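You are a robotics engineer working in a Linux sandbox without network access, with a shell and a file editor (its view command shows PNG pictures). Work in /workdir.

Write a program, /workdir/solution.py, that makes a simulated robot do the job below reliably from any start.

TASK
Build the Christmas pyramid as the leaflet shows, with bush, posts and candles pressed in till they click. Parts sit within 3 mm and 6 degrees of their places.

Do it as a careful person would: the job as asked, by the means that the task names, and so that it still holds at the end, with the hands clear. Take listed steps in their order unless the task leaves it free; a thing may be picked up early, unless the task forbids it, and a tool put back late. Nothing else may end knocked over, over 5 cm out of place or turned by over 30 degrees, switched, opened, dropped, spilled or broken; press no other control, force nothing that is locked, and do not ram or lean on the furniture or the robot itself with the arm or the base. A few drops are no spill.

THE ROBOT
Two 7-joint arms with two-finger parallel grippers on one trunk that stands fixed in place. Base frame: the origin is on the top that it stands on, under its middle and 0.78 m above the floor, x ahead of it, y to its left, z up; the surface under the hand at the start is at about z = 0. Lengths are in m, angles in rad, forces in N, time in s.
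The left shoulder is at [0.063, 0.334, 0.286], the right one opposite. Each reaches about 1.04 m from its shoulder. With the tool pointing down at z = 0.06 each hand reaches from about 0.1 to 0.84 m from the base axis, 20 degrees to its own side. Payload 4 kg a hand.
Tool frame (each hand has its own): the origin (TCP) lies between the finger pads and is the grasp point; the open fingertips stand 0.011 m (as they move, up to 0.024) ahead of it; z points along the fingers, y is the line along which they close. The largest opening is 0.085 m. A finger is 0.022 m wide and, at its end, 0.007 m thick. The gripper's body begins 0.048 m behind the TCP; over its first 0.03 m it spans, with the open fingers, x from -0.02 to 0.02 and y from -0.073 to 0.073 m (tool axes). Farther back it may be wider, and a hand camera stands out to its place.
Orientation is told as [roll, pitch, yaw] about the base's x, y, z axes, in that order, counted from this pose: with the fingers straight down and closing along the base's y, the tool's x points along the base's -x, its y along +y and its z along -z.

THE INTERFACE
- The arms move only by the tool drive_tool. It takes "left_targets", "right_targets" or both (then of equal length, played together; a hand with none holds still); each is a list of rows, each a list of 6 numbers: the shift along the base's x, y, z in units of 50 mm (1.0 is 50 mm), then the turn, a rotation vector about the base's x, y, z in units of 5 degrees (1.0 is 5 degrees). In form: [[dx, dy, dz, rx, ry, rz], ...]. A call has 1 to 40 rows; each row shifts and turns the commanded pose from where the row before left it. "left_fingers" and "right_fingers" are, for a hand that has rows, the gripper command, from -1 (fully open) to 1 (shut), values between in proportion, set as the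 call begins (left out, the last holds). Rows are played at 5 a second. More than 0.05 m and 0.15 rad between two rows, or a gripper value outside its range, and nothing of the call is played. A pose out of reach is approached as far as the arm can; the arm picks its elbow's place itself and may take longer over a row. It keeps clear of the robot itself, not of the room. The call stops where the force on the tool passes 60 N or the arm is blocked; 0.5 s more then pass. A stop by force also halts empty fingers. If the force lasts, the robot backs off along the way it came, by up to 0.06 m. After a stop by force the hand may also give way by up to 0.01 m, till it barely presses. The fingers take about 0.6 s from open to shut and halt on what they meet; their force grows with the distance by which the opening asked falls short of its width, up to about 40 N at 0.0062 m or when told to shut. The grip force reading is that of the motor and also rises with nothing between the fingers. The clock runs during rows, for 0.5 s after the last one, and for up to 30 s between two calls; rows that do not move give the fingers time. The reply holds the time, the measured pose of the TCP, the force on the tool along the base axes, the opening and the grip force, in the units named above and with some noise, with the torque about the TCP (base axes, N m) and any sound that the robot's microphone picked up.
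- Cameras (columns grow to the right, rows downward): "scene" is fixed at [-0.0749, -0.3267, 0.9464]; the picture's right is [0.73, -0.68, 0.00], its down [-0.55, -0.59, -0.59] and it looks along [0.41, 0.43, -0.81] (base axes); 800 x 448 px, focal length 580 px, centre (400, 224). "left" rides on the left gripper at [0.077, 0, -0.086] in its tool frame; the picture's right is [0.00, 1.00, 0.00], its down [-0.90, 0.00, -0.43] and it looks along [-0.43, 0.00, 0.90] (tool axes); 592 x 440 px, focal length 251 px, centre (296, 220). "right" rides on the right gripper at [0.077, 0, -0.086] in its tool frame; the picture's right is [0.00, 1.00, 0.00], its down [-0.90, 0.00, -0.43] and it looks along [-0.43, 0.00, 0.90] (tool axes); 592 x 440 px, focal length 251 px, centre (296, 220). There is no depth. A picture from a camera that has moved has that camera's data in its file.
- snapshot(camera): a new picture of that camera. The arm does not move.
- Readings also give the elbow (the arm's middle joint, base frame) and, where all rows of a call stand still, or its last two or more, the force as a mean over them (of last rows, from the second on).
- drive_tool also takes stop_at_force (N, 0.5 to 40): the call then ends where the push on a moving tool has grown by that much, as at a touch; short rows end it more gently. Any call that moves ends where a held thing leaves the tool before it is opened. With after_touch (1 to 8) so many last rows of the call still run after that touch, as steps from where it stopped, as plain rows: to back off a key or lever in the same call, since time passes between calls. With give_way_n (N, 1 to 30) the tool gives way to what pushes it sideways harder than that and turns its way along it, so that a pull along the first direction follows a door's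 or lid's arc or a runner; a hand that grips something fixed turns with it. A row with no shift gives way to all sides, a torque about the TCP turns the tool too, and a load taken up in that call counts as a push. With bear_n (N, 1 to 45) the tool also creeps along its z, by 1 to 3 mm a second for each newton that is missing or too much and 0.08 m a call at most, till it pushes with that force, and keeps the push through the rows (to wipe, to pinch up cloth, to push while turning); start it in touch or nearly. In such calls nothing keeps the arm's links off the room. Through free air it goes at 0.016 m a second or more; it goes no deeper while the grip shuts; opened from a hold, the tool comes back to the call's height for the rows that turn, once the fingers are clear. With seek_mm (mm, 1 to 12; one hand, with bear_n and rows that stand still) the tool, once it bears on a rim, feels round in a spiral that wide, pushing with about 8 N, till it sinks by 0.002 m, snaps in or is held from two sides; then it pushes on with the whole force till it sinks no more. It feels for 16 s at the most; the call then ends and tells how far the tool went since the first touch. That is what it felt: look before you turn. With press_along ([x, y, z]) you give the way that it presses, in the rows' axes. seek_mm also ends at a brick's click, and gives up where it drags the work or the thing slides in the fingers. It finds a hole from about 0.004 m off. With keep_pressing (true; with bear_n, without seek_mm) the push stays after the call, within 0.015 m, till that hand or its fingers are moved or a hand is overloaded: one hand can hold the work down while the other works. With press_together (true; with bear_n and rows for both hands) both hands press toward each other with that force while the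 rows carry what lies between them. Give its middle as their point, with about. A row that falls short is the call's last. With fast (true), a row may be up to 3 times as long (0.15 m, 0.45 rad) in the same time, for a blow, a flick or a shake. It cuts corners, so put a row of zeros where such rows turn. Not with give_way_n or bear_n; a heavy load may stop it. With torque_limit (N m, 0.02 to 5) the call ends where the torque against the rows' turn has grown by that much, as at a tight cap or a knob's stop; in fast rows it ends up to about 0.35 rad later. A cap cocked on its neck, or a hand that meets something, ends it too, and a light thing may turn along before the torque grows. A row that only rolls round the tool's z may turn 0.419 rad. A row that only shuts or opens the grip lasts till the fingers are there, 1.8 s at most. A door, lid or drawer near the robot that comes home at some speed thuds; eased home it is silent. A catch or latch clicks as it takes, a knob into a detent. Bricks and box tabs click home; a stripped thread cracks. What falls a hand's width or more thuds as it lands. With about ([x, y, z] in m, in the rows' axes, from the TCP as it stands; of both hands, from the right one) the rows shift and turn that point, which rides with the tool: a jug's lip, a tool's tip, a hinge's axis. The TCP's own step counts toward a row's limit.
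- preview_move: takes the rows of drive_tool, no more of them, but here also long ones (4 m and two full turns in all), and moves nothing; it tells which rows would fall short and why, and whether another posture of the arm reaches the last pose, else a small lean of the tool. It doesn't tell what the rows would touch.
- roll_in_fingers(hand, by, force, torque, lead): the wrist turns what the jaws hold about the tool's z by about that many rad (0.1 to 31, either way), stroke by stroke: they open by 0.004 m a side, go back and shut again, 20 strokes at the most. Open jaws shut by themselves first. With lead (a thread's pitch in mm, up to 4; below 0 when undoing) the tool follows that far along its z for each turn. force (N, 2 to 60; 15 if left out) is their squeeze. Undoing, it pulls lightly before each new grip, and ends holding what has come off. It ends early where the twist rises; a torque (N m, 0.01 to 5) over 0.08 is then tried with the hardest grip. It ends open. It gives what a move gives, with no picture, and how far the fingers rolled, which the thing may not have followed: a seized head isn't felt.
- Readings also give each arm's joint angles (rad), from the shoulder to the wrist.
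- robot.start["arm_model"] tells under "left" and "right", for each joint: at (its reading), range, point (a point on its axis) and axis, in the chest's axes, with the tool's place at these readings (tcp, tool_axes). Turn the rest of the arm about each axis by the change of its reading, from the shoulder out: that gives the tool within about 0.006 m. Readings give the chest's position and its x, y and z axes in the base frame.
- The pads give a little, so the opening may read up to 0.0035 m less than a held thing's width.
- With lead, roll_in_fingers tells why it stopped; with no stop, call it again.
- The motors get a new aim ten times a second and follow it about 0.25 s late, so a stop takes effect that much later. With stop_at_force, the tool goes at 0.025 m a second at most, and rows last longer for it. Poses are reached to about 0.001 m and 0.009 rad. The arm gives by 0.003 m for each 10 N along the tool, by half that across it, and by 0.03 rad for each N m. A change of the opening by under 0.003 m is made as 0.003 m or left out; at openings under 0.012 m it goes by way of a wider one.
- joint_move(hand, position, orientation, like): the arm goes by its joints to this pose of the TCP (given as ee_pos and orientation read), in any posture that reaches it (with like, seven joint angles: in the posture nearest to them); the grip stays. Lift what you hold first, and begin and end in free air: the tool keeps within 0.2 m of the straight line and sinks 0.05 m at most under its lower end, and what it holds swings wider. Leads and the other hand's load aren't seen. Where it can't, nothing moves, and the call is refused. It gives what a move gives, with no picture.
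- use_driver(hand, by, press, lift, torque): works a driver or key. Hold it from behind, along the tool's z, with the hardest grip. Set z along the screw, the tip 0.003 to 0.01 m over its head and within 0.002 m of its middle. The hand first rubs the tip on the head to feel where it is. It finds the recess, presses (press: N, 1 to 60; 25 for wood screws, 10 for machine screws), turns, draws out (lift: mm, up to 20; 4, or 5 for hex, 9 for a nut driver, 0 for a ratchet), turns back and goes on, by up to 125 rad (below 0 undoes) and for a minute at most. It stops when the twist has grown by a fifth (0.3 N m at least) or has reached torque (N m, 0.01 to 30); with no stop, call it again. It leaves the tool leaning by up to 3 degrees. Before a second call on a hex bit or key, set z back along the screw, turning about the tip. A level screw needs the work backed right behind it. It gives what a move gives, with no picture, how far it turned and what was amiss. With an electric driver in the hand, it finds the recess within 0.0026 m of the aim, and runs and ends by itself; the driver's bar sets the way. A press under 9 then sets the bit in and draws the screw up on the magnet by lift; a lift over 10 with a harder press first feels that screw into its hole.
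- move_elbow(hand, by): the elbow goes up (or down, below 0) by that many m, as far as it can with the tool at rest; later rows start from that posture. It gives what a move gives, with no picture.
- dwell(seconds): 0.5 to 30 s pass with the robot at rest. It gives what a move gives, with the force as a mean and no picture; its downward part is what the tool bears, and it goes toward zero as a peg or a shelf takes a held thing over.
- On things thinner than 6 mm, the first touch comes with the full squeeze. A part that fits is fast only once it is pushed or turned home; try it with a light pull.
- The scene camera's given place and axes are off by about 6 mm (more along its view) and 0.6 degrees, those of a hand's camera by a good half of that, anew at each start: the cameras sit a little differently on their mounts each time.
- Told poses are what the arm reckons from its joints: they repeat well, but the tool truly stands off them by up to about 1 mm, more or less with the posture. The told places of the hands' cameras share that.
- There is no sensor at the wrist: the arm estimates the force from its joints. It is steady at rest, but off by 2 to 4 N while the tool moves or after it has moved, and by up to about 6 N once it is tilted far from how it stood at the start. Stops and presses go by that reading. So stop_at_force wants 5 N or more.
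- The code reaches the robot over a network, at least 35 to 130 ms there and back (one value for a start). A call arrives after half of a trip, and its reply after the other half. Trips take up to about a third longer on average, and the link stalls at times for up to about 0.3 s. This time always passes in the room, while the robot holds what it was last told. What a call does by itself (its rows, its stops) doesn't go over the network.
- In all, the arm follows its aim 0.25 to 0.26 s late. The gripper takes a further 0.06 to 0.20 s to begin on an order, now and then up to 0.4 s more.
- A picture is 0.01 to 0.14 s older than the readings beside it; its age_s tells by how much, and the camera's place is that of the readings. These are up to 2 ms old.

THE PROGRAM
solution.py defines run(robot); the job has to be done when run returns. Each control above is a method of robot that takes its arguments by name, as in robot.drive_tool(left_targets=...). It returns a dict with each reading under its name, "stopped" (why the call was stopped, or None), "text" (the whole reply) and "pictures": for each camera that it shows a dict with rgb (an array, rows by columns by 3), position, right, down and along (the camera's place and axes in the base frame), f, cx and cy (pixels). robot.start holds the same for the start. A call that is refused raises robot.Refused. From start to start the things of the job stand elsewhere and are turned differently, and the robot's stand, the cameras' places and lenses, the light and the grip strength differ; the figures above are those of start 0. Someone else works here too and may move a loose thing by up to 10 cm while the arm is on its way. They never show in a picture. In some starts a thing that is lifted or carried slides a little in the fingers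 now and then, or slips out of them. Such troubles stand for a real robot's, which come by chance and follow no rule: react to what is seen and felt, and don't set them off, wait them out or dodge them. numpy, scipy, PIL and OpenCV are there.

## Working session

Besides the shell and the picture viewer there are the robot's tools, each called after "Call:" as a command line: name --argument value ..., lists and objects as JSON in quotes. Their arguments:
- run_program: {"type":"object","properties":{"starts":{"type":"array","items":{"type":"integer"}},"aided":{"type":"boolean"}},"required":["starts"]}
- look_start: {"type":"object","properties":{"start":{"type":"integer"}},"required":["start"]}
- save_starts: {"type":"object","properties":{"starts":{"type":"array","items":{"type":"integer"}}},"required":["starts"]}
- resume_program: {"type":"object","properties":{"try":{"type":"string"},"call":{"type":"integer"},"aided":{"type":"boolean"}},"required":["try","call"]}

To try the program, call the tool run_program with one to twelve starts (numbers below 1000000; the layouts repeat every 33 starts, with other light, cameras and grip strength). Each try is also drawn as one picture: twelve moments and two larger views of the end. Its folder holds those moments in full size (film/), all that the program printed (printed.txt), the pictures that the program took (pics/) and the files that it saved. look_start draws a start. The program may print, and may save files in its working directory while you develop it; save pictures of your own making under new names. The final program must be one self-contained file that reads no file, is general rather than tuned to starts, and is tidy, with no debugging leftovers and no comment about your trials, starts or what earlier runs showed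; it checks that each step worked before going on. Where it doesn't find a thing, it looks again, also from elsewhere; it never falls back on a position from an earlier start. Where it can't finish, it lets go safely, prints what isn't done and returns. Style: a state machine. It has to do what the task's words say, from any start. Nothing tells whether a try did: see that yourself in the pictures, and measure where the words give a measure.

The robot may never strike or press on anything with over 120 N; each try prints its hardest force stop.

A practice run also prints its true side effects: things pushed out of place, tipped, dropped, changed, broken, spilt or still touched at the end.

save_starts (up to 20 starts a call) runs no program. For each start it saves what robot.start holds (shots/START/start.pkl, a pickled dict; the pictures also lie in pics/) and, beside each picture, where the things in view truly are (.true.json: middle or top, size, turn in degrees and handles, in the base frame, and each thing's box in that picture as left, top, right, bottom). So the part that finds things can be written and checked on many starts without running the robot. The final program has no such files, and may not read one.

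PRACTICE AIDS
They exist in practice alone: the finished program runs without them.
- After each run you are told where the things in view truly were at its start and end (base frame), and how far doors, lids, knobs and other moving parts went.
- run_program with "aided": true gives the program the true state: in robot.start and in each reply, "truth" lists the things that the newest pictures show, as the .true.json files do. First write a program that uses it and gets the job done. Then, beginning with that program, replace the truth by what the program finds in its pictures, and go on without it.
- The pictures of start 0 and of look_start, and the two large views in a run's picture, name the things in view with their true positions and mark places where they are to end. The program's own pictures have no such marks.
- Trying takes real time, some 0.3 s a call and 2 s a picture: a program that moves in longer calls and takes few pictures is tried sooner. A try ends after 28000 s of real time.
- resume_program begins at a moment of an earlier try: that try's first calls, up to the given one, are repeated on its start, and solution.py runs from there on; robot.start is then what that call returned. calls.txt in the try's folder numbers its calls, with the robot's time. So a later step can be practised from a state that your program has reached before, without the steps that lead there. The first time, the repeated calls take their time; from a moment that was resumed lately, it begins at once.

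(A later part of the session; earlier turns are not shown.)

View /workdir/v/a.jpg

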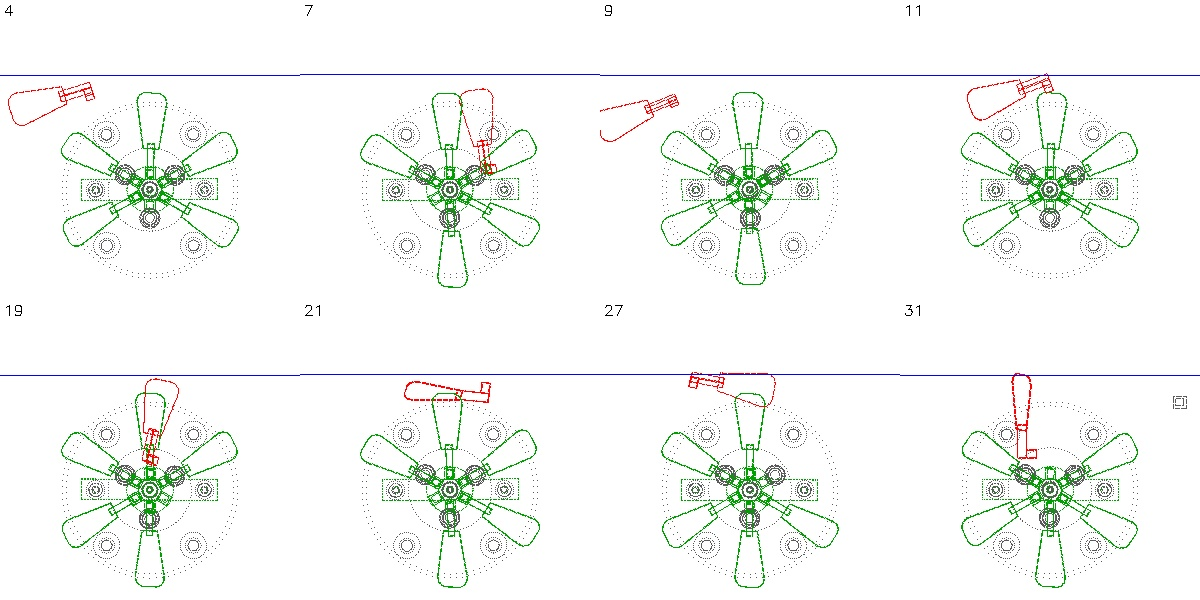

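```bash
cd /workdir; wc -l src/*; ls; ls runs 2>/dev/null | tail -5
```

```text
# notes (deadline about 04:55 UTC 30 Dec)
shots/0..32 saved. tab.py tabulates truth.
Leaflet order: 1 foot,2 bush(click),3 spindle,4 turntable over spindle,5 3 spruces,6 2 posts(click),7 beam,8 4 candles(click),9 hub,10 6 vanes
Layout: foot (0.36,fy) fy in -0.08..0.12; mat top z .009; all 33 layouts count as 'shown' already (say so at the end).
Scattered: beam (x .07-.2, maybe tilted on mat edge), vanes 1-3 fallen (tilt 33, 87...), spruce may lie (starts 5,6,32), turntable tilted on mat edge.
mont.py out cols scale files.. makes a montage. runs/004_start0/pics has close-ups (left: hub,bush,vanes; right 135-159: candles, posts, spindle, turntable)
drive_tool silently falls short (no 'stopped') if other arm is near / J7 limit -> check poses, use joint_move(like=) w/ own IK. J7=+-pi when camera faces own arm base.
Plan: model-based edge fitting (multi-view), hand-eye self-calibration on foot, generic grasp planner w/ collision model, in-hand measurement, recovery from drops.
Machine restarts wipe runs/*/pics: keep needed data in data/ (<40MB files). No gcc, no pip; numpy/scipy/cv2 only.
Source is in src/*.py (concatenated by build.sh into solution.py); experiments in dev/
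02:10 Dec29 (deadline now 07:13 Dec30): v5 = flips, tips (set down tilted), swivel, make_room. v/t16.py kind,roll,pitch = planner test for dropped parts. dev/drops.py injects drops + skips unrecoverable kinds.
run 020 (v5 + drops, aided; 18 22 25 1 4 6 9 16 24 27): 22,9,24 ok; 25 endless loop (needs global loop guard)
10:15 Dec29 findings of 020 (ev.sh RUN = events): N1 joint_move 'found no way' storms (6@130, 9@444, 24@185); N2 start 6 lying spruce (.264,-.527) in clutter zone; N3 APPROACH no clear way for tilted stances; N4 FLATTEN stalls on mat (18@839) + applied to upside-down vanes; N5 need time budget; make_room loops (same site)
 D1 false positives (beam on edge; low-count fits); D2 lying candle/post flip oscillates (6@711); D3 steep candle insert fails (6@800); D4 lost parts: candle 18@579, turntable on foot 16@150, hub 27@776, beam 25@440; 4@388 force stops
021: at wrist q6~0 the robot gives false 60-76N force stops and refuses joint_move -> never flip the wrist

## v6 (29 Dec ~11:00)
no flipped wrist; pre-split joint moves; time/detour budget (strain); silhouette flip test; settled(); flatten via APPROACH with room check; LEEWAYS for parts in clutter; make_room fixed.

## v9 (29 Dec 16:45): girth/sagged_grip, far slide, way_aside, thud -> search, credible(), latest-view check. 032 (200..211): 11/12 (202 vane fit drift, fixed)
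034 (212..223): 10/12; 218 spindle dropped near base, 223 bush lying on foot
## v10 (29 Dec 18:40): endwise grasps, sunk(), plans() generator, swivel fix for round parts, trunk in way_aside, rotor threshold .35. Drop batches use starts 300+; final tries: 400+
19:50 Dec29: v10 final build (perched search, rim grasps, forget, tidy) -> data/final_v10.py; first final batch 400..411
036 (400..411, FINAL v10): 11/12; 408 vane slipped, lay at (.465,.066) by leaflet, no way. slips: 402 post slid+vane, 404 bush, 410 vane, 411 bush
   127 src/10_geometry.py
   104 src/20_arm.py
   168 src/30_shapes.py
    85 src/40_parts.py
    56 src/45_gripper.py
   209 src/50_vision.py
    28 src/55_calibrate.py
   252 src/58_search.py
   186 src/60_hand.py
   374 src/65_world.py
   446 src/70_plan.py
   224 src/75_measure.py
   581 src/80_job.py
  2840 total
build.sh
data
dev
ev.sh
lg.sh
m.py
mont.py
o
pics
runs
shots
solution.py
src
start0
tab.py
v
036_start407
036_start408
036_start409
036_start410
036_start411
```

```bash
cd /workdir; cat src/70_plan.py
```

```text
# ---------------------------------------------------------------- the leaflet's steps, and ways to grip

@dataclass
class Step:
    kind: Kind
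    parent: Kind
    seats: list         # poses in the parent's frame
    depth: float        # the way from the first touch to the seat
    clicks: bool = False
    droop: float = 0.0  # by which the part sags in its seat once it is let go

    def resting(self, parent, number):
        return parent.place @ self.seats[number] @ pose(rotation=turn(Y * self.droop))


def seat(x, y, z, yaw=0.0):
    return pose(np.array([x, y, z]) * MM, turn(Z * yaw))


SHOULDER, TIP = 152.5 * MM, 176 * MM    # heights on the spindle
STEPS = {step.kind: step for step in (
    Step(BUSH, FOOT, [seat(0, 0, 20)], 8 * MM, clicks=True),
    Step(SPINDLE, FOOT, [seat(0, 0, 23)], 20 * MM),
    Step(TURNTABLE, SPINDLE, [seat(0, 0, 25, math.pi)], 151 * MM),
    Step(SPRUCE, TURNTABLE, [seat(*at, 6) for at in SPRUCE_RINGS], 6 * MM),
    Step(POST, FOOT, [seat(*at, 20) for at in POST_SOCKETS], 10 * MM, clicks=True),
    Step(BEAM, FOOT, [seat(0, 0, 152, math.pi / 2)], 47 * MM),
    Step(CANDLE, FOOT, [seat(*at, 20) for at in CANDLE_CUPS], 11 * MM, clicks=True),
    Step(HUB, SPINDLE, [pose(SHOULDER * Z)], TIP - SHOULDER),
    Step(VANE, HUB, [shifted(frame, 6 * MM * Z) for frame in VANE_SOCKETS], 12 * MM, droop=4.7 * DEG))}
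THREADED = (TURNTABLE, BEAM, HUB)   # these go over the spindle


@dataclass(eq=False)
class Grasp:
    tool: np.ndarray    # in the part's frame
    point: np.ndarray
    width: float
    cost: float
    firm: bool = True   # good enough to fit the part with, not only to move it
    turns_into: object = None

    @property
    def held(self):
        """The grasp as it is once the fingers have shut."""
        return self.turns_into or self


def pinch(point, width, reach, pitches, cost=0.0, yaws=(0,), roll=0, firm=True):
    """Grasps on a point of a part, with the fingertips `reach` mm beyond it."""
    point, grasps = np.array(point) * MM, []
    for yaw, pitch in itertools.product(yaws, pitches):
        rotation = turn(X * roll * DEG) @ tool_turn(yaw * DEG, pitch * DEG)
        tool = pose(point + (reach * MM - fingertip(width * MM)) * rotation[:, 2], rotation)
        grasps.append(Grasp(tool, point, width * MM, cost + abs(pitch) / 30, firm))
    return grasps


def righting(roll, reach, cost, over=False):
    """Grasps that meet a fallen vane's stem aslant; it rolls square in the fingers, and its blade rises a little."""
    point, pitches, square = (17.5 if over else 14, 0, 18.5), SLANTS[:7], 180 * over
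    return [replace(aslant, turns_into=held) for yaw, way in ((0, 1), (180, -1)) for aslant, held in zip(
        pinch(point, 13, reach, pitches, cost, (yaw,), square + roll, firm=False),
        pinch(point, 7.9, reach, np.add(pitches, way * roll / 8), cost, (yaw,), square, firm=not over))]


def by_blade(*tilts):
    """Grasps on the edges of a vane's blade, which may stand tilted between the fingers or be upside down."""
    return [grasp for (x, width), tilt in itertools.product(((35, 28), (60, 36), (85, 42)), tilts)
            for grasp in pinch((x, 0, 19.3), width, 2.5 + width / 3 * abs(math.sin(tilt * DEG)), SLANTS,
                               1.5 + x / 100 + 8 * abs(math.sin(tilt * DEG)), (0, 180), 30 + tilt, firm=False)]


def pokes(site, point, pitches):
    """Ways to set the shut fingertips on a point in the room, as grasps on the thing at a site."""
    grasps, back = [], inverse(site.place)
    for yaw, pitch in itertools.product(steps(8, 1) * 2 * math.pi if site.thing.kind.folds else (0,), pitches):
        rotation = tool_turn(yaw, pitch * DEG)
        lowest = np.array([-11 * MM * np.sign(pitch), 0, fingertip(0)])
        grasps.append(Grasp(back @ pose(point - rotation @ lowest, rotation), carry(back, point), 0.0, abs(pitch) / 15))
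    return grasps


def blade_edges(place):
    """The lower and the higher edge of a vane's blade, near its end."""
    return sorted(carry(place @ BLADE_FRAME, MM * np.array([(80, 20, 0), (80, -20, 0)])), key=lambda point: point[2])


SLANTS = (0, 12, -12, 25, -25, 40, -40, 55, -55)
STEEP = (48, -48, 55, -55, 62, -62)     # for raising a part that lies
ACROSS = (90, -90, 70, -70, 110, -110)  # for moving it as it lies
UNDER = (125, -125, 135, -135)          # for a part that lies upside down


def along(*spots):
    """Grasps for moving a slim part as it lies, each at a height on it and with its width there."""
    return [grasp for rank, (height, width) in enumerate(spots)
            for grasp in pinch((0, 0, height), width, 4, ACROSS[:2], 0.3 * rank, firm=False)
            + pinch((0, 0, height), width, 1.5, ACROSS, 0.3 * rank + 0.5, firm=False)]


def endwise(length, *offsets):
    """Grasps on the two ends of a short part that lies, with the fingers set off to the side by so many mm."""
    return [grasp for offset, reach in itertools.product(offsets, (3, -3))
            for grasp in pinch((offset, 0, length / 2), length, reach, (0,), 1.5, roll=90, firm=False)]


def by_rim(radius, *spots):
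    """Grasps on the two faces of a disc, each at a bearing from its -y axis and with the disc's thickness there."""
    return [grasp for (bearing, width), (yaw, way) in itertools.product(spots, ((0, 1), (180, -1)))
            for grasp in pinch(turn(Z * bearing * DEG) @ (0, -radius, width / 2), width, 8, (way * bearing,), 1.0,
                               (yaw,), roll=90, firm=False)]


GRASPS = {
    BUSH: pinch((0, 0, 17), 19.8, 6, (0,))
    + pinch((0, 0, 19), 19.8, 3, SLANTS[1:5], 0.5)
    + pinch((0, 0, 12.5), 19.8, 0.5, STEEP, firm=False)
    + pinch((0, 0, 10.5), 19.8, 0.5, UNDER, firm=False)
    + along((11.5, 19.8), (3, 19.8), (20, 19.8))
    + endwise(23, 0, 8, -8),
    SPINDLE: pinch((0, 0, 120), 7.6, 15, SLANTS)
    + pinch((0, 0, 75), 7.6, -1.5, STEEP, 1.0)
    + along((70, 7.6), (42, 7.6), (105, 7.6), (12, 7.6), (143, 7.6)),
    TURNTABLE: pinch((0, 0, 21), 20, 4, (50, 58, -42), yaws=(0, 60))
    + pinch((0, 0, 20), 20, 9, (0,), yaws=(0, 30, 60, 90))
    + by_rim(45, (-45, 12), (-30, 12), (-15, 12), (12, 6), (30, 6), (48, 6)),
    SPRUCE: pinch((0, 0, 26), 22.4, 7, SLANTS)
    + pinch((0, 0, 26), 22.4, 2.5, STEEP, 1.0)
    + along((21, 24), (32, 22.4), (8, 25), (-1, 16.8)),
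    POST: pinch((0, 0, 100), 16, 15, (0,))
    + pinch((0, 0, 105), 16, 8, SLANTS[1:], 0.5)
    + pinch((0, 0, 100), 16, 0, STEEP, 1.0)
    + pinch((0, 0, 70), 15, 0, STEEP, 2.0)
    + along((72, 15), (48, 15.5), (96, 15.5), (20, 17), (122, 17)),
    BEAM: pinch((0, 0, 7), 26, 4, (0,))
    + pinch((0, 0, 7), 26, 1.5, (0, 12, -12), 0.5)
    + pinch((30, 0, 7), 26, 4, (0,), 0.8, (0, 180))
    + pinch((0, 0, 9), 26, 1.5, (25, -25), 0.5)
    + [grasp for x, pitch in itertools.product((0, 45, 70), SLANTS)
       for grasp in pinch((x, 0, 5.5 + abs(pitch) / 6.5), 26, 1.5, (pitch,), 1.0, (0, 180), firm=False)],
    CANDLE: pinch((0, 0, 45), 13.6, 15, (0,))
    + pinch((0, 0, 48), 13.6, 6, SLANTS[1:], 0.7)
    + pinch((0, 0, 42), 13.6, -1.5, STEEP, 1.0)
    + along((33, 13.6), (56, 13.6), (8, 13.6)),
    HUB: pinch((0, 0, 28), 17.2, 7, (0,), yaws=(0, 30))
    + pinch((0, 0, 30), 17.2, 4, SLANTS[1:5], 0.7)
    + pinch((0, 0, 29), 17.2, 4, STEEP[:2], 1.0, (0, 30), firm=False)
    + pinch((0, 0, 3), 58, 5, ACROSS[:1] + UNDER[:1], 1.0, (0, 15, 30, 45), firm=False),
    VANE: pinch((14, 0, 18.5), 7.9, 4, SLANTS[:5], 0, (0, 180))
    + pinch((14, 0, 18.5), 7.9, 1.5, SLANTS[:7], 0.5, (0, 180))
    + righting(18, 4, 0.6) + righting(32, 4, 0.8) + righting(32, 2, 1.2) + righting(44, 2.5, 2.0)
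    + [grasp for roll, reach in itertools.product((17, 31, 44), (4, 1))
       for grasp in righting(roll, reach, 2.5 - reach / 4, over=True)]
    + by_blade(0, 180, 169, 191)
    + [grasp for roll, width in ((70, 12.6), (87, 11.4), (-92, 11.4))
       for grasp in pinch((17, 0, 18.5), width, 2.5, SLANTS[:7], 2.0, (0, 180), roll, firm=False)]
    + pinch((0, 0, 0), 10, 2, ACROSS, 0.5, (90, 270), firm=False)
    + pinch((0, 0, 5), 7.8, 1.5, UNDER + (145, -145), 0, (0, 180), firm=False)
    + pinch((0, 0, 4), 7.8, 4, (180,), -4, (0, 180), firm=False),
}


# ---------------------------------------------------------------- choosing a hand, a grasp and where they go

BACK = 0.05         # how far from a part a hand comes in and draws off
AWKWARD = 12.0      # the cost of a wrist that is bent backward and would straighten as the hand rises


@dataclass(eq=False)
class Site:
    """A place where a thing is or could be put."""
    thing: Thing
    place: np.ndarray
    rise: float = 0.025     # how far straight up the hand has to be free
    seat: int = None
    cost: float = 0.0
    steady: bool = True     # it stays as it is put there
    drop: float = 0.0       # how far over its place it may be let go
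    aside: np.ndarray = field(default_factory=lambda: 0 * Z)    # the shift that has to come before the rise


@dataclass(order=True)
class Stance:
    """One way for a hand to stand at a site; its opening and its way off are set once it has been judged."""
    cost: float
    site: Site = field(compare=False)
    place: np.ndarray = field(compare=False)
    tool: np.ndarray = field(compare=False)
    opening: float = field(compare=False, default=None)
    away: np.ndarray = field(compare=False, default=None)


@dataclass
class Plan:
    hand: Hand
    grasp: Grasp
    take: Stance
    put: Stance


def likenesses(kind, place):
    """The poses that look like this one; of a round part that lies, the first has its x axis downward."""
    if not kind.folds and place[2, 2] < 0.9:
        place = place @ pose(rotation=turn(Z * math.atan2(-place[2, 1], -place[2, 0])))
    return [place @ spin for spin in kind.turns()]


class Stances:
    """The stances for one hand and grasp, cheapest first, each judged only when its turn comes."""

    def __init__(self, planner, hand, grasp, sites):
        self.planner, self.world, self.hand, self.grasp, self.sites = planner, planner.world, hand, grasp, sites
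        self.queue = None

    @property
    def bound(self):
        return 0.0 if self.queue is None else self.queue[0].cost if self.queue else math.inf

    @property
    def best(self):
        return self.queue[0] if self.queue and self.queue[0].away is not None else None

    def advance(self):
        if self.queue is None:
            self.queue = sorted(self.reachable())
            return
        stance = heapq.heappop(self.queue)
        choice = min(self.ways_in(stance), key=lambda way: way[0], default=None)
        if choice:
            stance.cost, stance.opening, stance.away = stance.cost + choice[0], *choice[1:]
            heapq.heappush(self.queue, stance)

    def prune(self):
        """Drops the stances at sites that are no longer wanted."""
        if self.queue:
            self.queue = sorted(stance for stance in self.queue if stance.site in self.sites)

    def cheapest(self):
        while self.bound < math.inf and not self.best:
            self.advance()
        return self.best

    def reachable(self):
        jaws = jaws_shape(half_mm(self.grasp.width))
        for site in self.sites:
            for place in likenesses(site.thing.kind, site.place):
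                tool = place @ self.grasp.tool
                if tool[2, 2] > -0.35 or -self.hand.side * tool[1, 3] > 0.22:
                    continue
                if self.grasp.turns_into and lean_of(place) < 20 * DEG:
                    continue
                height = self.world.height(jaws, tool)
                if height + site.drop < 1.2 * MM:
                    continue
                tool = shifted(tool, np.clip(3 * MM - height, 0, site.drop) * Z)
                joints, cost = self.hand.arm.best(tool)
                if cost < 8:
                    if abs(joints[4]) > 1.6 and self.hand.arm.glide(joints, shifted(tool, 0.22 * Z)) is None:
                        cost += AWKWARD
                    cost += site.cost + 0.1 * abs(joints - self.hand.joints).max() + 0.8 * (1 + tool[2, 2])
                    cost += self.planner.distrust(self.hand, tool) + 300 * np.clip(1.2 * MM - height, 0, None)
                    yield Stance(cost, site, place, tool)

    def room(self, stance, opening, offsets):
        shape, least = hand_shape(half_mm(opening)), math.inf
        for offset in offsets:
            tool = shifted(stance.tool, offset)
            least = min(least, self.world.clearance(shape, tool, self.hand.other.parked_links, stance.site.thing))
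            if least < 1.5 * MM or self.world.height(shape, tool) < 1.2 * MM:
                return 0.0
        return least

    def clears_part(self, stance, opening, away):
        shape, part = hand_shape(half_mm(opening)), [(stance.site.thing.kind.shape, stance.place)]
        tools = (shifted(stance.tool, d * away) for d in (0, 0.006, 0.013, 0.022, 0.035))
        return all(nearness(shape, tool, part) > 0.8 * MM for tool in tools)

    def ways_in(self, stance):
        """The openings and directions that have room at a stance, each with what its nearness to things costs."""
        tool, arm, rise, aside = stance.tool, self.hand.arm, stance.site.rise, stance.site.aside
        way_out = [length * unit(aside) for length in np.arange(0, np.linalg.norm(aside), 0.015)]
        way_out += [aside + up * Z for up in (0, rise, *np.arange(0.012, rise, 0.025), rise + 0.03)]
        least = self.room(stance, self.grasp.width, way_out)
        joints = arm.best(tool)[0]
        if not least or self.world.forearm_room(self.hand, joints) < 0.01:
            return
        if any(arm.glide(joints, shifted(tool, by)) is None for by in (-BACK * tool[:3, 2], aside + (rise + 0.05) * Z)):
            return
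        other_arm = self.hand.other.parked_links
        robot = min(self.world.robot_room(hand_shape(20), shifted(tool, up * Z), other_arm) for up in (0, 0.1))
        if robot < 4 * MM:
            return
        for slack in (8 * MM, 5 * MM, 3 * MM) if self.grasp.width else (0.0,):
            opening = self.grasp.width + 2 * slack
            for away in (Z, -tool[:3, 2]) if tool[2, 2] > -0.99 else (-tool[:3, 2],):
                room = min(least, self.room(stance, opening, [d * away for d in (0, 0.015, 0.03, BACK)]))
                if room and self.clears_part(stance, opening, away):
                    cost = 3 * max(0.0, 1 - room / 0.012) ** 2 + 1.5 * max(0.0, 1 - robot / 0.05)
                    yield cost + 60 * (8 * MM - slack), opening, away
                    if room >= min(least, 0.008):
                        return


class Planner:
    """Finds ways to move parts; it grows wary of stances that went wrong."""

    def __init__(self, world):
        self.world, self.failures = world, []
        self.jams = 0   # how often a vane did not roll upright in the fingers

    def distrust(self, hand, tool):
        return 2.0 * sum(other is hand and bool(np.less(gap(tool, failed), (0.025, 0.35)).all())
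                         for other, failed in self.failures)

    def seats(self, thing):
        """The free seats for a part; those that keep a rotor balanced cost less."""
        step = STEPS[thing.kind]
        taken = [t.seat for t in self.world.fitted(thing.kind)]
        sites = [Site(thing, self.world.first(step.parent).place @ place, step.depth + 0.01, number)
                 for number, place in enumerate(step.seats) if number not in taken]
        for site in sites if step.parent is HUB else ():
            site.cost = 0.7 * np.linalg.norm(sum(step.seats[number][:3, 0] for number in [site.seat, *taken]))
        return sites

    def spare_sites(self, thing, attitudes=None):
        """Free places on the mat at which a part can be set down to be gripped anew."""
        world, kind = self.world, thing.kind
        slab, place = world.mat
        half = slab.solids[0].outline.max(0) - 0.04
        spots = carry(place, list(itertools.product(*(np.arange(-h, h, 0.02) for h in half[:2]), [0])))
        cloud = np.concatenate([carry(where, shape.sparse) for shape, where in world.bodies(thing)])
        room = np.array([(np.linalg.norm(level(cloud - spot), axis=1) - 0.3 * cloud[:, 2]).min() for spot in spots])
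        room = np.minimum(room, world.zone_room(spots) - 0.04).clip(max=0.12) - 0.3 * (0.24 - spots[:, 0]).clip(min=0)
        sites = []
        for _ in range(5):
            spot, cost = spots[room.argmax()], 10 * (0.12 - room.max())
            room[np.linalg.norm(spots - spot, axis=1) < 0.08] = -1
            for rank, (roll, pitch) in enumerate(kind.spares if attitudes is None else attitudes):
                folds = kind.folds if (roll, pitch) == (0, 0) else 1
                for yaw in steps(8, 1) * 2 * math.pi / folds if folds else (0,):
                    lying = laid(kind.shape, rest_turn(yaw, roll, pitch), spot)
                    if nearness(kind.shape, lying, world.bodies(thing)) > 0.012:
                        sites.append(Site(thing, lying, cost=cost + 2 * rank + 2 * max(0.0, lying[0, 2]),
                                          steady=(roll, pitch) in kind.rests, drop=5 * MM))
        return sites

    def plans(self, takes, puts, active, limit, grasps=None):
        """For each of the sites to put a part at, the cheapest plan that brings it there; the cheapest first."""
        to_seat, puts = any(site.seat is not None for site in puts), list(puts)
        grasps = grasps or [grasp for grasp in GRASPS[takes[0].thing.kind] if grasp.held.firm or not to_seat]
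        ways = [(grasp.cost + 0.7 * (hand is not active) + self.jams * bool(grasp.turns_into),
                 Stances(self, hand, grasp, takes), Stances(self, hand, grasp.held if to_seat else grasp, puts))
                for grasp in grasps for hand in self.world.hands]
        while puts:
            cost, take, put = min(((c + t.bound + p.bound, t, p) for c, t, p in ways), key=lambda way: way[0])
            if cost > limit:
                return
            if take.best and put.best:
                log('cost', cost, take.best.cost, put.best.cost, detail=True)  #dev
                yield Plan(take.hand, take.grasp, take.best, put.best)
                puts.remove(put.best.site)
                for _, _, stances in ways:
                    stances.prune()
            else:
                (take if not take.best and (put.best or take.bound <= put.bound) else put).advance()

    def fit(self, takes, active):
        """The cheapest plan that takes a part straight to a seat."""
        return next(self.plans(takes, self.seats(takes[0].thing), active, 12.0), None)

    def set_down(self, take, active, spare, then=None):
        """A plan that sets a part down at one of some sites from which there is a way on."""
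        plans = itertools.islice(self.plans([take], spare, active, 20.0), 10)
        return next((plan for plan in plans if not then or then(plan.put.site, plan.hand)), None)

    def regrip(self, take, active):
        return self.set_down(take, active, self.spare_sites(take.thing), lambda site, hand: self.fit([site], hand))

    def right(self, take, active):
        """A plan that leaves an overturned part more nearly the right way up."""
        kind = take.thing.kind
        better = [a for a in kind.spares + kind.tips if lean_of(rest_turn(0, *a)) < lean_of(take.place) - 30 * DEG]
        return self.set_down(take, active, self.spare_sites(take.thing, better))

    def flatten(self, take, active):
        """A plan that presses on the raised edge of a fallen vane's blade, if that has room to come down."""
        low, high = blade_edges(take.place)
        if take.thing.kind is not VANE or not 35 * DEG < lean_of(take.place) < 100 * DEG or high[2] - low[2] < 6 * MM:
            return None
        landing = low + math.dist(low, high) * unit(level(high - low)) + 5 * MM * Z
        landing = landing + np.outer((-0.035, -0.015, 0.01), take.place[:3, 0])
        if distances(landing, self.world.bodies(take.thing)).min() < 9 * MM:
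            return None
        if max(self.world.floor(point, VANE) for point in landing) > low[2] + 5 * MM:
            return None
        return self.poke(take, high + 8 * MM * Z, (0, 20, 35), active)

    def swivel(self, take, active):
        """A plan that moves an overturned part, as it lies, to where it can be flattened or righted."""
        up = likenesses(take.thing.kind, take.place)[0][2, :3]
        rest = max(take.thing.kind.rests, key=lambda attitude: rest_turn(0, *attitude)[2] @ up)
        return self.set_down(take, active, self.spare_sites(take.thing, [rest]),
                             lambda site, hand: self.flatten(site, hand) or self.right(site, hand))

    def make_room(self, take, active):
        """A plan that takes away a loose part which keeps the hands from this one."""
        world, thing, everything = self.world, take.thing, self.world.things

        def ways(without):
            world.things = [t for t in everything if t not in without]
            count = sum(bool(self.stance(hand, grasp, [take])) for grasp in GRASPS[thing.kind] for hand in world.hands)
            world.things = everything
            return count

        near = sorted((t for t in everything if t.kind in STEPS and not t.parent and t is not thing),
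                      key=lambda t: nearness(thing.kind.shape, thing.place, [t.body], 0.2))[:3]
        at_present = ways(())
        for blockers in (*itertools.combinations(near, 1), *itertools.combinations(near, 2), near):
            for blocker in blockers if ways(blockers) > at_present else ():
                aside = [s for s in self.spare_sites(blocker) if math.dist(s.place[:3, 3], thing.middle) > 0.15]
                plan = self.set_down(self.site_of(blocker), active, aside)
                if plan:
                    return plan
        return None

    def site_of(self, thing):
        aside = self.world.way_aside(thing)
        return Site(thing, thing.place, self.world.way_out(thing, aside), aside=aside)

    def next_move(self, things, active):
        """A plan that fits one of these loose parts, or else brings that nearer."""
        takes = [self.site_of(thing) for thing in things]
        ways = self.flatten, self.regrip, self.right, self.swivel, self.make_room
        detours = (way(take, active) for way in ways for take in takes)
        return self.fit(takes, active) or next(filter(None, detours), None)

    def poke(self, site, point, pitches, active):
        """A plan that brings shut fingertips to a point over a thing."""
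        sites = [Site(site.thing, site.place)]
        return next(self.plans(sites, sites, active, 20.0, pokes(site, point, pitches)), None)

    def stance(self, hand, grasp, sites):
        return Stances(self, hand, grasp, sites).cheapest()
```

```bash
cd /workdir; cat src/65_world.py
```

```text
# ---------------------------------------------------------------- what stands where

SURE = 2    # after so many doubts a fitted part counts as missing


@dataclass(eq=False)
class Thing:
    kind: Kind
    place: np.ndarray
    parent: object = None       # the thing that it has been fitted to
    seat: int = None
    fast: bool = False          # it has been pressed home
    doubts: int = 0             # how often in a row it was looked for in its seat and not seen

    @property
    def doubted(self):
        return self.doubts >= SURE

    @property
    def body(self):
        return self.kind.shape, self.place

    @property
    def middle(self):
        return carry(self.place, self.kind.shape.middle)


def block(x0, x1, y0, y1, height):
    """A keep-out zone on the table; sizes in m."""
    return Shape([Prism("pad", np.array(rect(x0, x1, y0, y1)) / MM, -50, height / MM)], 200), pose()


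def nearness(shape, place, bodies, far=0.025):
    """How near a shape comes to some bodies, up to `far`."""
    back, points = inverse(place), carry(place, shape.sparse)
    low, high = points.min(0) - far, points.max(0) + far
    for (other, where), distance in zip(bodies, shape.distance(carry(back, middles(bodies)))):
        if distance - other.radius < far:
            skin = carry(where, other.skin)
            skin = skin[((skin > low) & (skin < high)).all(1)]
            if len(skin):
                far = min(far, shape.distance(carry(back, skin)).min())
    return far


class World:
    """The parts, and the zones that the hands keep out of."""

    def __init__(self, hands):
        self.hands, self.things, self.stands = hands, [], []
        self.mat = None
        self.zones = [block(-0.2, 1.0, -0.9, 0.9, 0.19), block(0.58, 1.0, -0.5, 0.5, 0.28)]

    def fence(self, leeway=0.0):
        """Sets the zones round the leaflet behind the mat and, drawn back by a leeway, the clutter beside it."""
        corners = carry(self.mat[1], self.mat[0].solids[0].outline)
        right, back = corners[:, 1].min() - leeway, corners[:, 0].max()
        leaflet = Shape([Prism("pad", [(0, -50), (300, -50), (300, 275), (150, 275), (0, 10)], -185, 185,
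                               pose(rotation=np.array([X, Z, -Y]).T))], 200)
        self.zones = [(leaflet, pose((back, self.first(FOOT).place[1, 3], 0))),
                      block(0.44, 0.9, right - 0.6, right - 0.025, 0.075),
                      block(0.1, 0.9, right - 0.6, right - 0.13, 0.16),
                      block(0.1, 0.44, right - 0.6, right - 0.035, 0.055)]

    def all(self, kind):
        return [t for t in self.things if t.kind is kind]

    def first(self, kind):
        return next(iter(self.all(kind)), None)

    def fitted(self, kind):
        return [t for t in self.all(kind) if t.parent]

    def loose(self, kind):
        return [t for t in self.all(kind) if not t.parent]

    @property
    def strays(self):
        """All that lies about and is not yet part of the pyramid."""
        return [t for t in self.things if not t.parent and t.kind is not FOOT]

    def missing(self, kind):
        return kind.count - sum(not t.doubted for t in self.all(kind))

    def bodies(self, *skipped):
        return [t.body for t in self.things if t not in skipped] + self.stands

    def add(self, kind, place):
        """Notes a loose part; if all of its kind were counted, it is one that has left its seat."""
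        if len(self.all(kind)) == kind.count:
            self.remove(next(t for t in self.all(kind) if t.doubted))
        self.things.append(Thing(kind, place))

    def remove(self, thing):
        for child in [t for t in self.things if t.parent is thing]:
            self.remove(child)
        self.things.remove(thing)

    def shift(self, thing, place):
        """Moves a thing together with all that has been fitted to it."""
        for child in self.things:
            if child.parent is thing:
                self.shift(child, place @ inverse(thing.place) @ child.place)
        thing.place = place

    def floor(self, point, kind):
        """The height of what a loose part would lie on."""
        if kind is FOOT:
            return MAT_TOP
        if math.dist(point[:2], self.first(FOOT).place[:2, 3]) < 0.1:
            return FOOT_TOP
        return MAT_TOP if distances([(point[0], point[1], 0)], [self.mat])[0] < 0 else 0.0

    def height(self, shape, place):
        """How far a shape stays over the table and the mat."""
        points = carry(place, shape.sparse)
        if self.mat is None or points[:, 2].min() > 0.04:
            return points[:, 2].min()
        return min(points[:, 2].min(), distances(points, [self.mat]).min())

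    def sunk(self, shape, place):
        """How deep a loose part would stand in the table, the mat or the foot."""
        foot, points = self.first(FOOT), carry(place, shape.sparse)
        if foot and math.dist(carry(place, shape.middle)[:2], foot.place[:2, 3]) < 0.1:
            over = points[np.linalg.norm(level(points - foot.middle), axis=1) < 0.1]
            return max(-self.height(shape, place), FOOT_TOP - over[:, 2].min(initial=1.0))
        return -self.height(shape, place)

    def robot_room(self, shape, place, other_arm):
        """How near a shape comes to the trunk and to the links of the other arm."""
        links = [(0 * Z, 0.13 * Z, 0.075), (0.13 * Z, 0.9 * Z - 0.07 * X, 0.045), *other_arm,
                 *((level(hand.arm.shoulder), hand.arm.shoulder, 0.062) for hand in self.hands)]
        points = carry(place, shape.sparse)
        return min(segment_distance(points, a, b).min() - radius for a, b, radius in links)

    def zone_room(self, points):
        return distances(points, self.zones)

    def clearance(self, shape, place, other_arm, skipped=None):
        """How near a shape comes to the things and the zones; negative too where it touches the robot."""
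        robot = self.robot_room(shape, place, other_arm)
        if robot < 0:
            return robot
        return min(nearness(shape, place, self.bodies(skipped)), self.zone_room(carry(place, shape.sparse)).min())

    def forearm_room(self, hand, joints):
        elbow, wrist, _ = hand.arm.forward(joints)
        if min(elbow[2], wrist[2]) > 0.36:
            return math.inf
        return distances(np.linspace(elbow, wrist, 12), self.zones + self.bodies()).min() - 0.06

    def room(self, hand, tool):
        """The least distance of a hand and its load, at this tool pose, from anything."""
        bodies, other_arm = [(hand.shape, tool)], hand.other.links(hand.other.joints)
        if hand.load:
            bodies.append((hand.load.kind.shape, tool @ hand.grip))
        return min(min(self.clearance(*body, other_arm, hand.load), self.height(*body)) for body in bodies)

    def passable(self, hand, start, goal, margin):
        """Whether a straight move keeps a margin, or at least the room that it starts with."""
        distance, angle = gap(start, goal)
        room = self.room(hand, start)
        margin, share = min(margin, room - 0.5 * MM), 0.0
        while share < 1 and room > margin:
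            share = min(1.0, share + max(room, 8 * MM) / max(distance + 0.15 * angle, MM))
            room = self.room(hand, between(start, goal, share))
        return room > margin

    def way_out(self, thing, aside=0 * Z):
        """How far a part has to go straight up to come clear of the things round it."""
        for rise in np.arange(0.02, 0.2, 0.005):
            if nearness(thing.kind.shape, shifted(thing.place, aside + rise * Z), self.bodies(thing)) > 4 * MM:
                return rise + 5 * MM
        return 0.025

    def way_aside(self, thing):
        """The least shift, a little up and then level, that draws a part from under the fitted ones or the robot."""
        shape, others = thing.kind.shape, self.bodies(thing)
        roofs = [t.body for t in self.things if t.parent and t.kind in (TURNTABLE, BEAM, HUB, VANE)]

        def covered(shift, by_roofs, by_robot):
            places = (shifted(thing.place, shift + rise * Z) for rise in np.arange(0.01, 0.22, 0.005))
            return any(nearness(shape, place, roofs) < by_roofs or self.robot_room(shape, place, []) < by_robot
                       for place in places)

        if not covered(0 * Z, 1.5 * MM, -6 * MM):
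            return 0 * Z
        ways = list(itertools.product((0.008, 0.003, 0.013), circle(24)))
        for length in np.arange(0.005, 0.16, 0.005):
            ways = [(lift, way) for lift, way in ways
                    if nearness(shape, shifted(thing.place, lift * Z + length * way), others) > -1 * MM]
            for shift in (lift * Z + length * way for lift, way in ways):
                if not covered(shift, 6 * MM, 15 * MM):
                    return shift
        return 0 * Z


# ---------------------------------------------------------------- getting about

def clearings(world, hand, tool, joints, margin):
    """Ways from a pose to where the hand has room to swing: up; also out beside the shoulder and in far from it."""
    inward, corners, slope = unit(level(hand.arm.shoulder - tool[:3, 3])), [tool], None
    for rise in (0, 0.03, 0.03, 0.04, 0.05, 0.06, 0.07):
        if rise and corners[-1][2, 3] > 0.4:
            return
        for share in (-1, 0) if world.robot_room(hand.shape, corners[-1], []) < margin else (0, 1, 2.5):
            raised = shifted(corners[-1], rise * (Z + share * inward))
            posture = hand.arm.glide(joints, raised)
            if posture is not None and (not rise or world.passable(hand, corners[-1], raised, 1 * MM)):
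                break
        else:
            return
        if rise:
            corners, slope, joints = (corners[:-1] if share == slope else corners) + [raised], share, posture
        if world.room(hand, raised) > margin:
            yield corners, joints


def swingable(world, hand, first, last, margin):
    """Whether the straight way from one posture to another is clear and stays over the table."""
    way = max(abs(last - first).max(), 4 * gap(hand.arm.forward(first)[2], hand.arm.forward(last)[2])[0])
    path = [first + share * (last - first) for share in steps(way, 4 * margin)]
    tools = [hand.arm.forward(posture)[2] for posture in path]
    return (all(tool[0, 3] > 0 and abs(tool[1, 3]) < 0.85 and tool[2, 3] < 0.75 for tool in tools)
            and all(world.room(hand, tool) > margin for tool in tools[::3] + tools[1::3] + tools[2::3])
            and all(world.forearm_room(hand, posture) > 0.01 for posture in path))


def routes(world, hand, start, joints, goal, margin):
    """Clear ways between two tool poses: up as little as needed, across by the joints, and down."""
    posture, cost = hand.arm.best(goal)
    if cost == math.inf:
        return
    pairs = itertools.product(clearings(world, hand, start, joints, margin),
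                              clearings(world, hand, goal, posture, margin))
    for (up, first), (down, last) in sorted(pairs, key=lambda pair: sum(way[-1][2, 3] for way, _ in pair)):
        if swingable(world, hand, first, last, margin):
            yield up[1:], down[::-1], last


def travel(world, hand, goal, margin=0.02):
    """Takes a hand to a tool pose; the way is planned anew if the arm takes another posture as it rises."""
    for _ in range(3):
        up, down, joints = next(routes(world, hand, hand.tool, hand.joints, goal, margin), ((), (), None))
        for tool in up:
            hand.move(tool)
        if up and not swingable(world, hand, hand.joints, joints, 0.8 * margin):
            continue
        if not down:
            break
        hand.move_joints(down[0], joints)
        for tool in down[1:]:
            hand.move(tool)
        return
    raise NoWay(f"the {hand.name} hand has no clear way")


def go(world, hand, goal):
    """Moves a hand straight to a pose close by; else it travels there, if need be by way of open air."""
    distance, angle = gap(hand.tool, goal)
    if (distance < 0.2 and angle < 0.3 and hand.arm.glide(hand.joints, goal) is not None
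            and world.passable(hand, hand.tool, goal, 4 * MM)):
        hand.move(goal)
        return
    vias = [pose((x, y * hand.side, 0.38), tool_turn(math.pi + yaw * hand.side))
            for yaw in (0, -1.3, 1.3) for x, y in ((0.42, 0.2), (0.36, 0.48))]
    refusals = 0
    for margin, via in itertools.product((0.02, 0.011), [None, *vias]):
        try:
            if via is not None:
                if not any(routes(world, hand, via, hand.arm.best(via)[0], goal, margin)):
                    continue
                log('detour', margin, tooleul(via))  #dev
                travel(world, hand, via, margin)
            travel(world, hand, goal, margin)
            return
        except NoWay as trouble:
            refusals += isinstance(trouble, Refusal)
            if refusals == 3:
                break
    raise NoWay(f"the {hand.name} hand has no clear way")


# ---------------------------------------------------------------- where to look from

RING_TURNS = ((70, 0, 0), (40, 18, 0), (20, 0, 25), (0, -12, 0), (-20, 0, -22), (-50, 15, 0), (-80, 0, 0))


def facing(point, rotation, distance):
    """The tool pose at which the camera has a point well in view."""
    return pose(point - rotation @ (LENS[:3, 3] + distance * unit((-0.17, 0, 1))), rotation)


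def ring(world, hand, point, distance):
    """Tool poses that show a point from many sides."""
    heading, tools = math.pi + 0.5 * math.atan2(*(point - hand.arm.shoulder)[1::-1]), []
    for yaw, pitch, roll in RING_TURNS:
        rotation = tool_turn(heading + hand.side * yaw * DEG, pitch * DEG, hand.side * roll * DEG)
        choices = (facing(point, rotation, distance + extra) for extra in (0, 0.04, 0.08))
        tools += itertools.islice((t for t in choices if hand.arm.best(t)[1] < 2 and world.room(hand, t) > 0.02), 1)
    return tools


def sees(hand, tool, points, blockers):
    """The share of the points that a hand's camera would have in plain view."""
    camera = tool @ LENS
    seen = carry(inverse(camera), points)
    plain = (abs(seen[:, 0]) < 1.0 * seen[:, 2]) & (abs(seen[:, 1]) < 0.78 * seen[:, 2])
    bodies = [(jaws_shape(half_mm(hand.opening)), tool), *blockers]
    if hand.load:
        bodies.append((hand.load.kind.shape, tool @ hand.grip))
    return (plain & in_sight(points, camera[:3, 3], bodies)).mean()


def viewpoints(world, hand, base, point, skipped, count):
    """Tool poses near a base pose that show a point from directions as different as may be."""
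    points, blockers = point + 8 * MM * circle(6), world.bodies(hand.load, *skipped)
    like, choices = hand.arm.best(base)[0], []
    for rise, reach, way in itertools.product((0.02, 0.06, 0.11), (0.05, 0.09), circle(8)):
        tool = shifted(base, rise * Z + reach * way)
        share = sees(hand, tool, points, blockers)
        if (share > 0.6 and hand.arm.best(tool)[1] < math.inf and hand.arm.glide(like, tool) is not None
                and world.room(hand, tool) > 0.012):
            eye = carry(tool, LENS[:3, 3]) - point
            choices.append((tool, unit(eye), share - 2.5 * np.linalg.norm(eye)))
    chosen, directions = [], [unit(carry(base, LENS[:3, 3]) - point)] if count == 1 else []
    while choices and len(chosen) < count:
        tool, direction, _ = choices.pop(int(np.argmax(
            [merit + 1.5 * min([0.6] + [np.linalg.norm(look - d) for d in directions]) for _, look, merit in choices])))
        chosen.append(tool)
        directions.append(direction)
    return chosen


def slide_information(hand, eye, blockers):
    """How much the edges that an eye sees of a held part tell of its shift and turn between the pads."""
    tool, place = hand.tool, hand.held
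    points, tangents, _, _ = hand.load.kind.shape.contour(carry(inverse(place), eye))
    seen = in_sight(carry(place, points), eye, blockers)
    points, tangents = carry(place, points[seen]), tangents[seen] @ place[:3, :3].T
    normals = np.cross(tangents, points - eye) / ((points - eye) ** 2).sum(1)[:, None]
    rows = np.c_[normals @ tool[:3, (0, 2)], np.cross(points - tool[:3, 3], normals) @ tool[:3, 1] / 0.03]
    return rows.T @ rows


def arms_apart(links, others):
    return min(segment_distance(np.linspace(a, b, 8), c, d).min() - r - s for a, b, r in links for c, d, s in others)


def side_views(world, worker, tools):
    """Poses, best first, from which the other hand sees a held part, clear of the worker at these tool poses."""
    helper, part = worker.other, worker.load
    point, things = (part.middle + part.place[:3, 3]) / 2, world.bodies(part)
    postures = [worker.joints] + [worker.arm.glide(worker.joints, tool) for tool in tools]
    sweep = [link for joints in postures if joints is not None for link in worker.links(joints)]
    jaws = jaws_shape(half_mm(worker.opening)), worker.tool
    known = slide_information(worker, carry(worker.tool, LENS[:3, 3]), [jaws]) + 10 * np.eye(3)
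    rim = carry(world.first(FOOT).place, 0.105 * circle(12) + 0.02 * Z)
    blockers = [(worker.shape, worker.tool), *things]
    choices = []
    for yaw, pitch, spin in itertools.product(steps(16, 1) * 2 * math.pi, (45, 65), (0, -1, 1)):
        rotation = tool_turn(yaw, pitch * DEG) @ turn(Z * spin * math.pi / 2)
        for distance in (0.23, 0.27, 0.32):
            tool = facing(point, rotation, distance)
            joints, cost = helper.arm.best(tool)
            if (cost < 3 and arms_apart(helper.links(joints), sweep) > 0.015 and world.room(helper, tool) > 0.021
                    and world.forearm_room(helper, joints) > 0.02):
                told = known + slide_information(worker, carry(tool, LENS[:3, 3]), blockers)
                merit = np.log(np.linalg.det(told)) + 2 * min(0.5, sees(helper, tool, rim, []))
                choices.append((merit - 0.3 * cost - 0.3 * abs(joints - helper.joints).max(), tool))
                break
    return [tool for _, tool in sorted(choices, key=lambda choice: -choice[0])]
```

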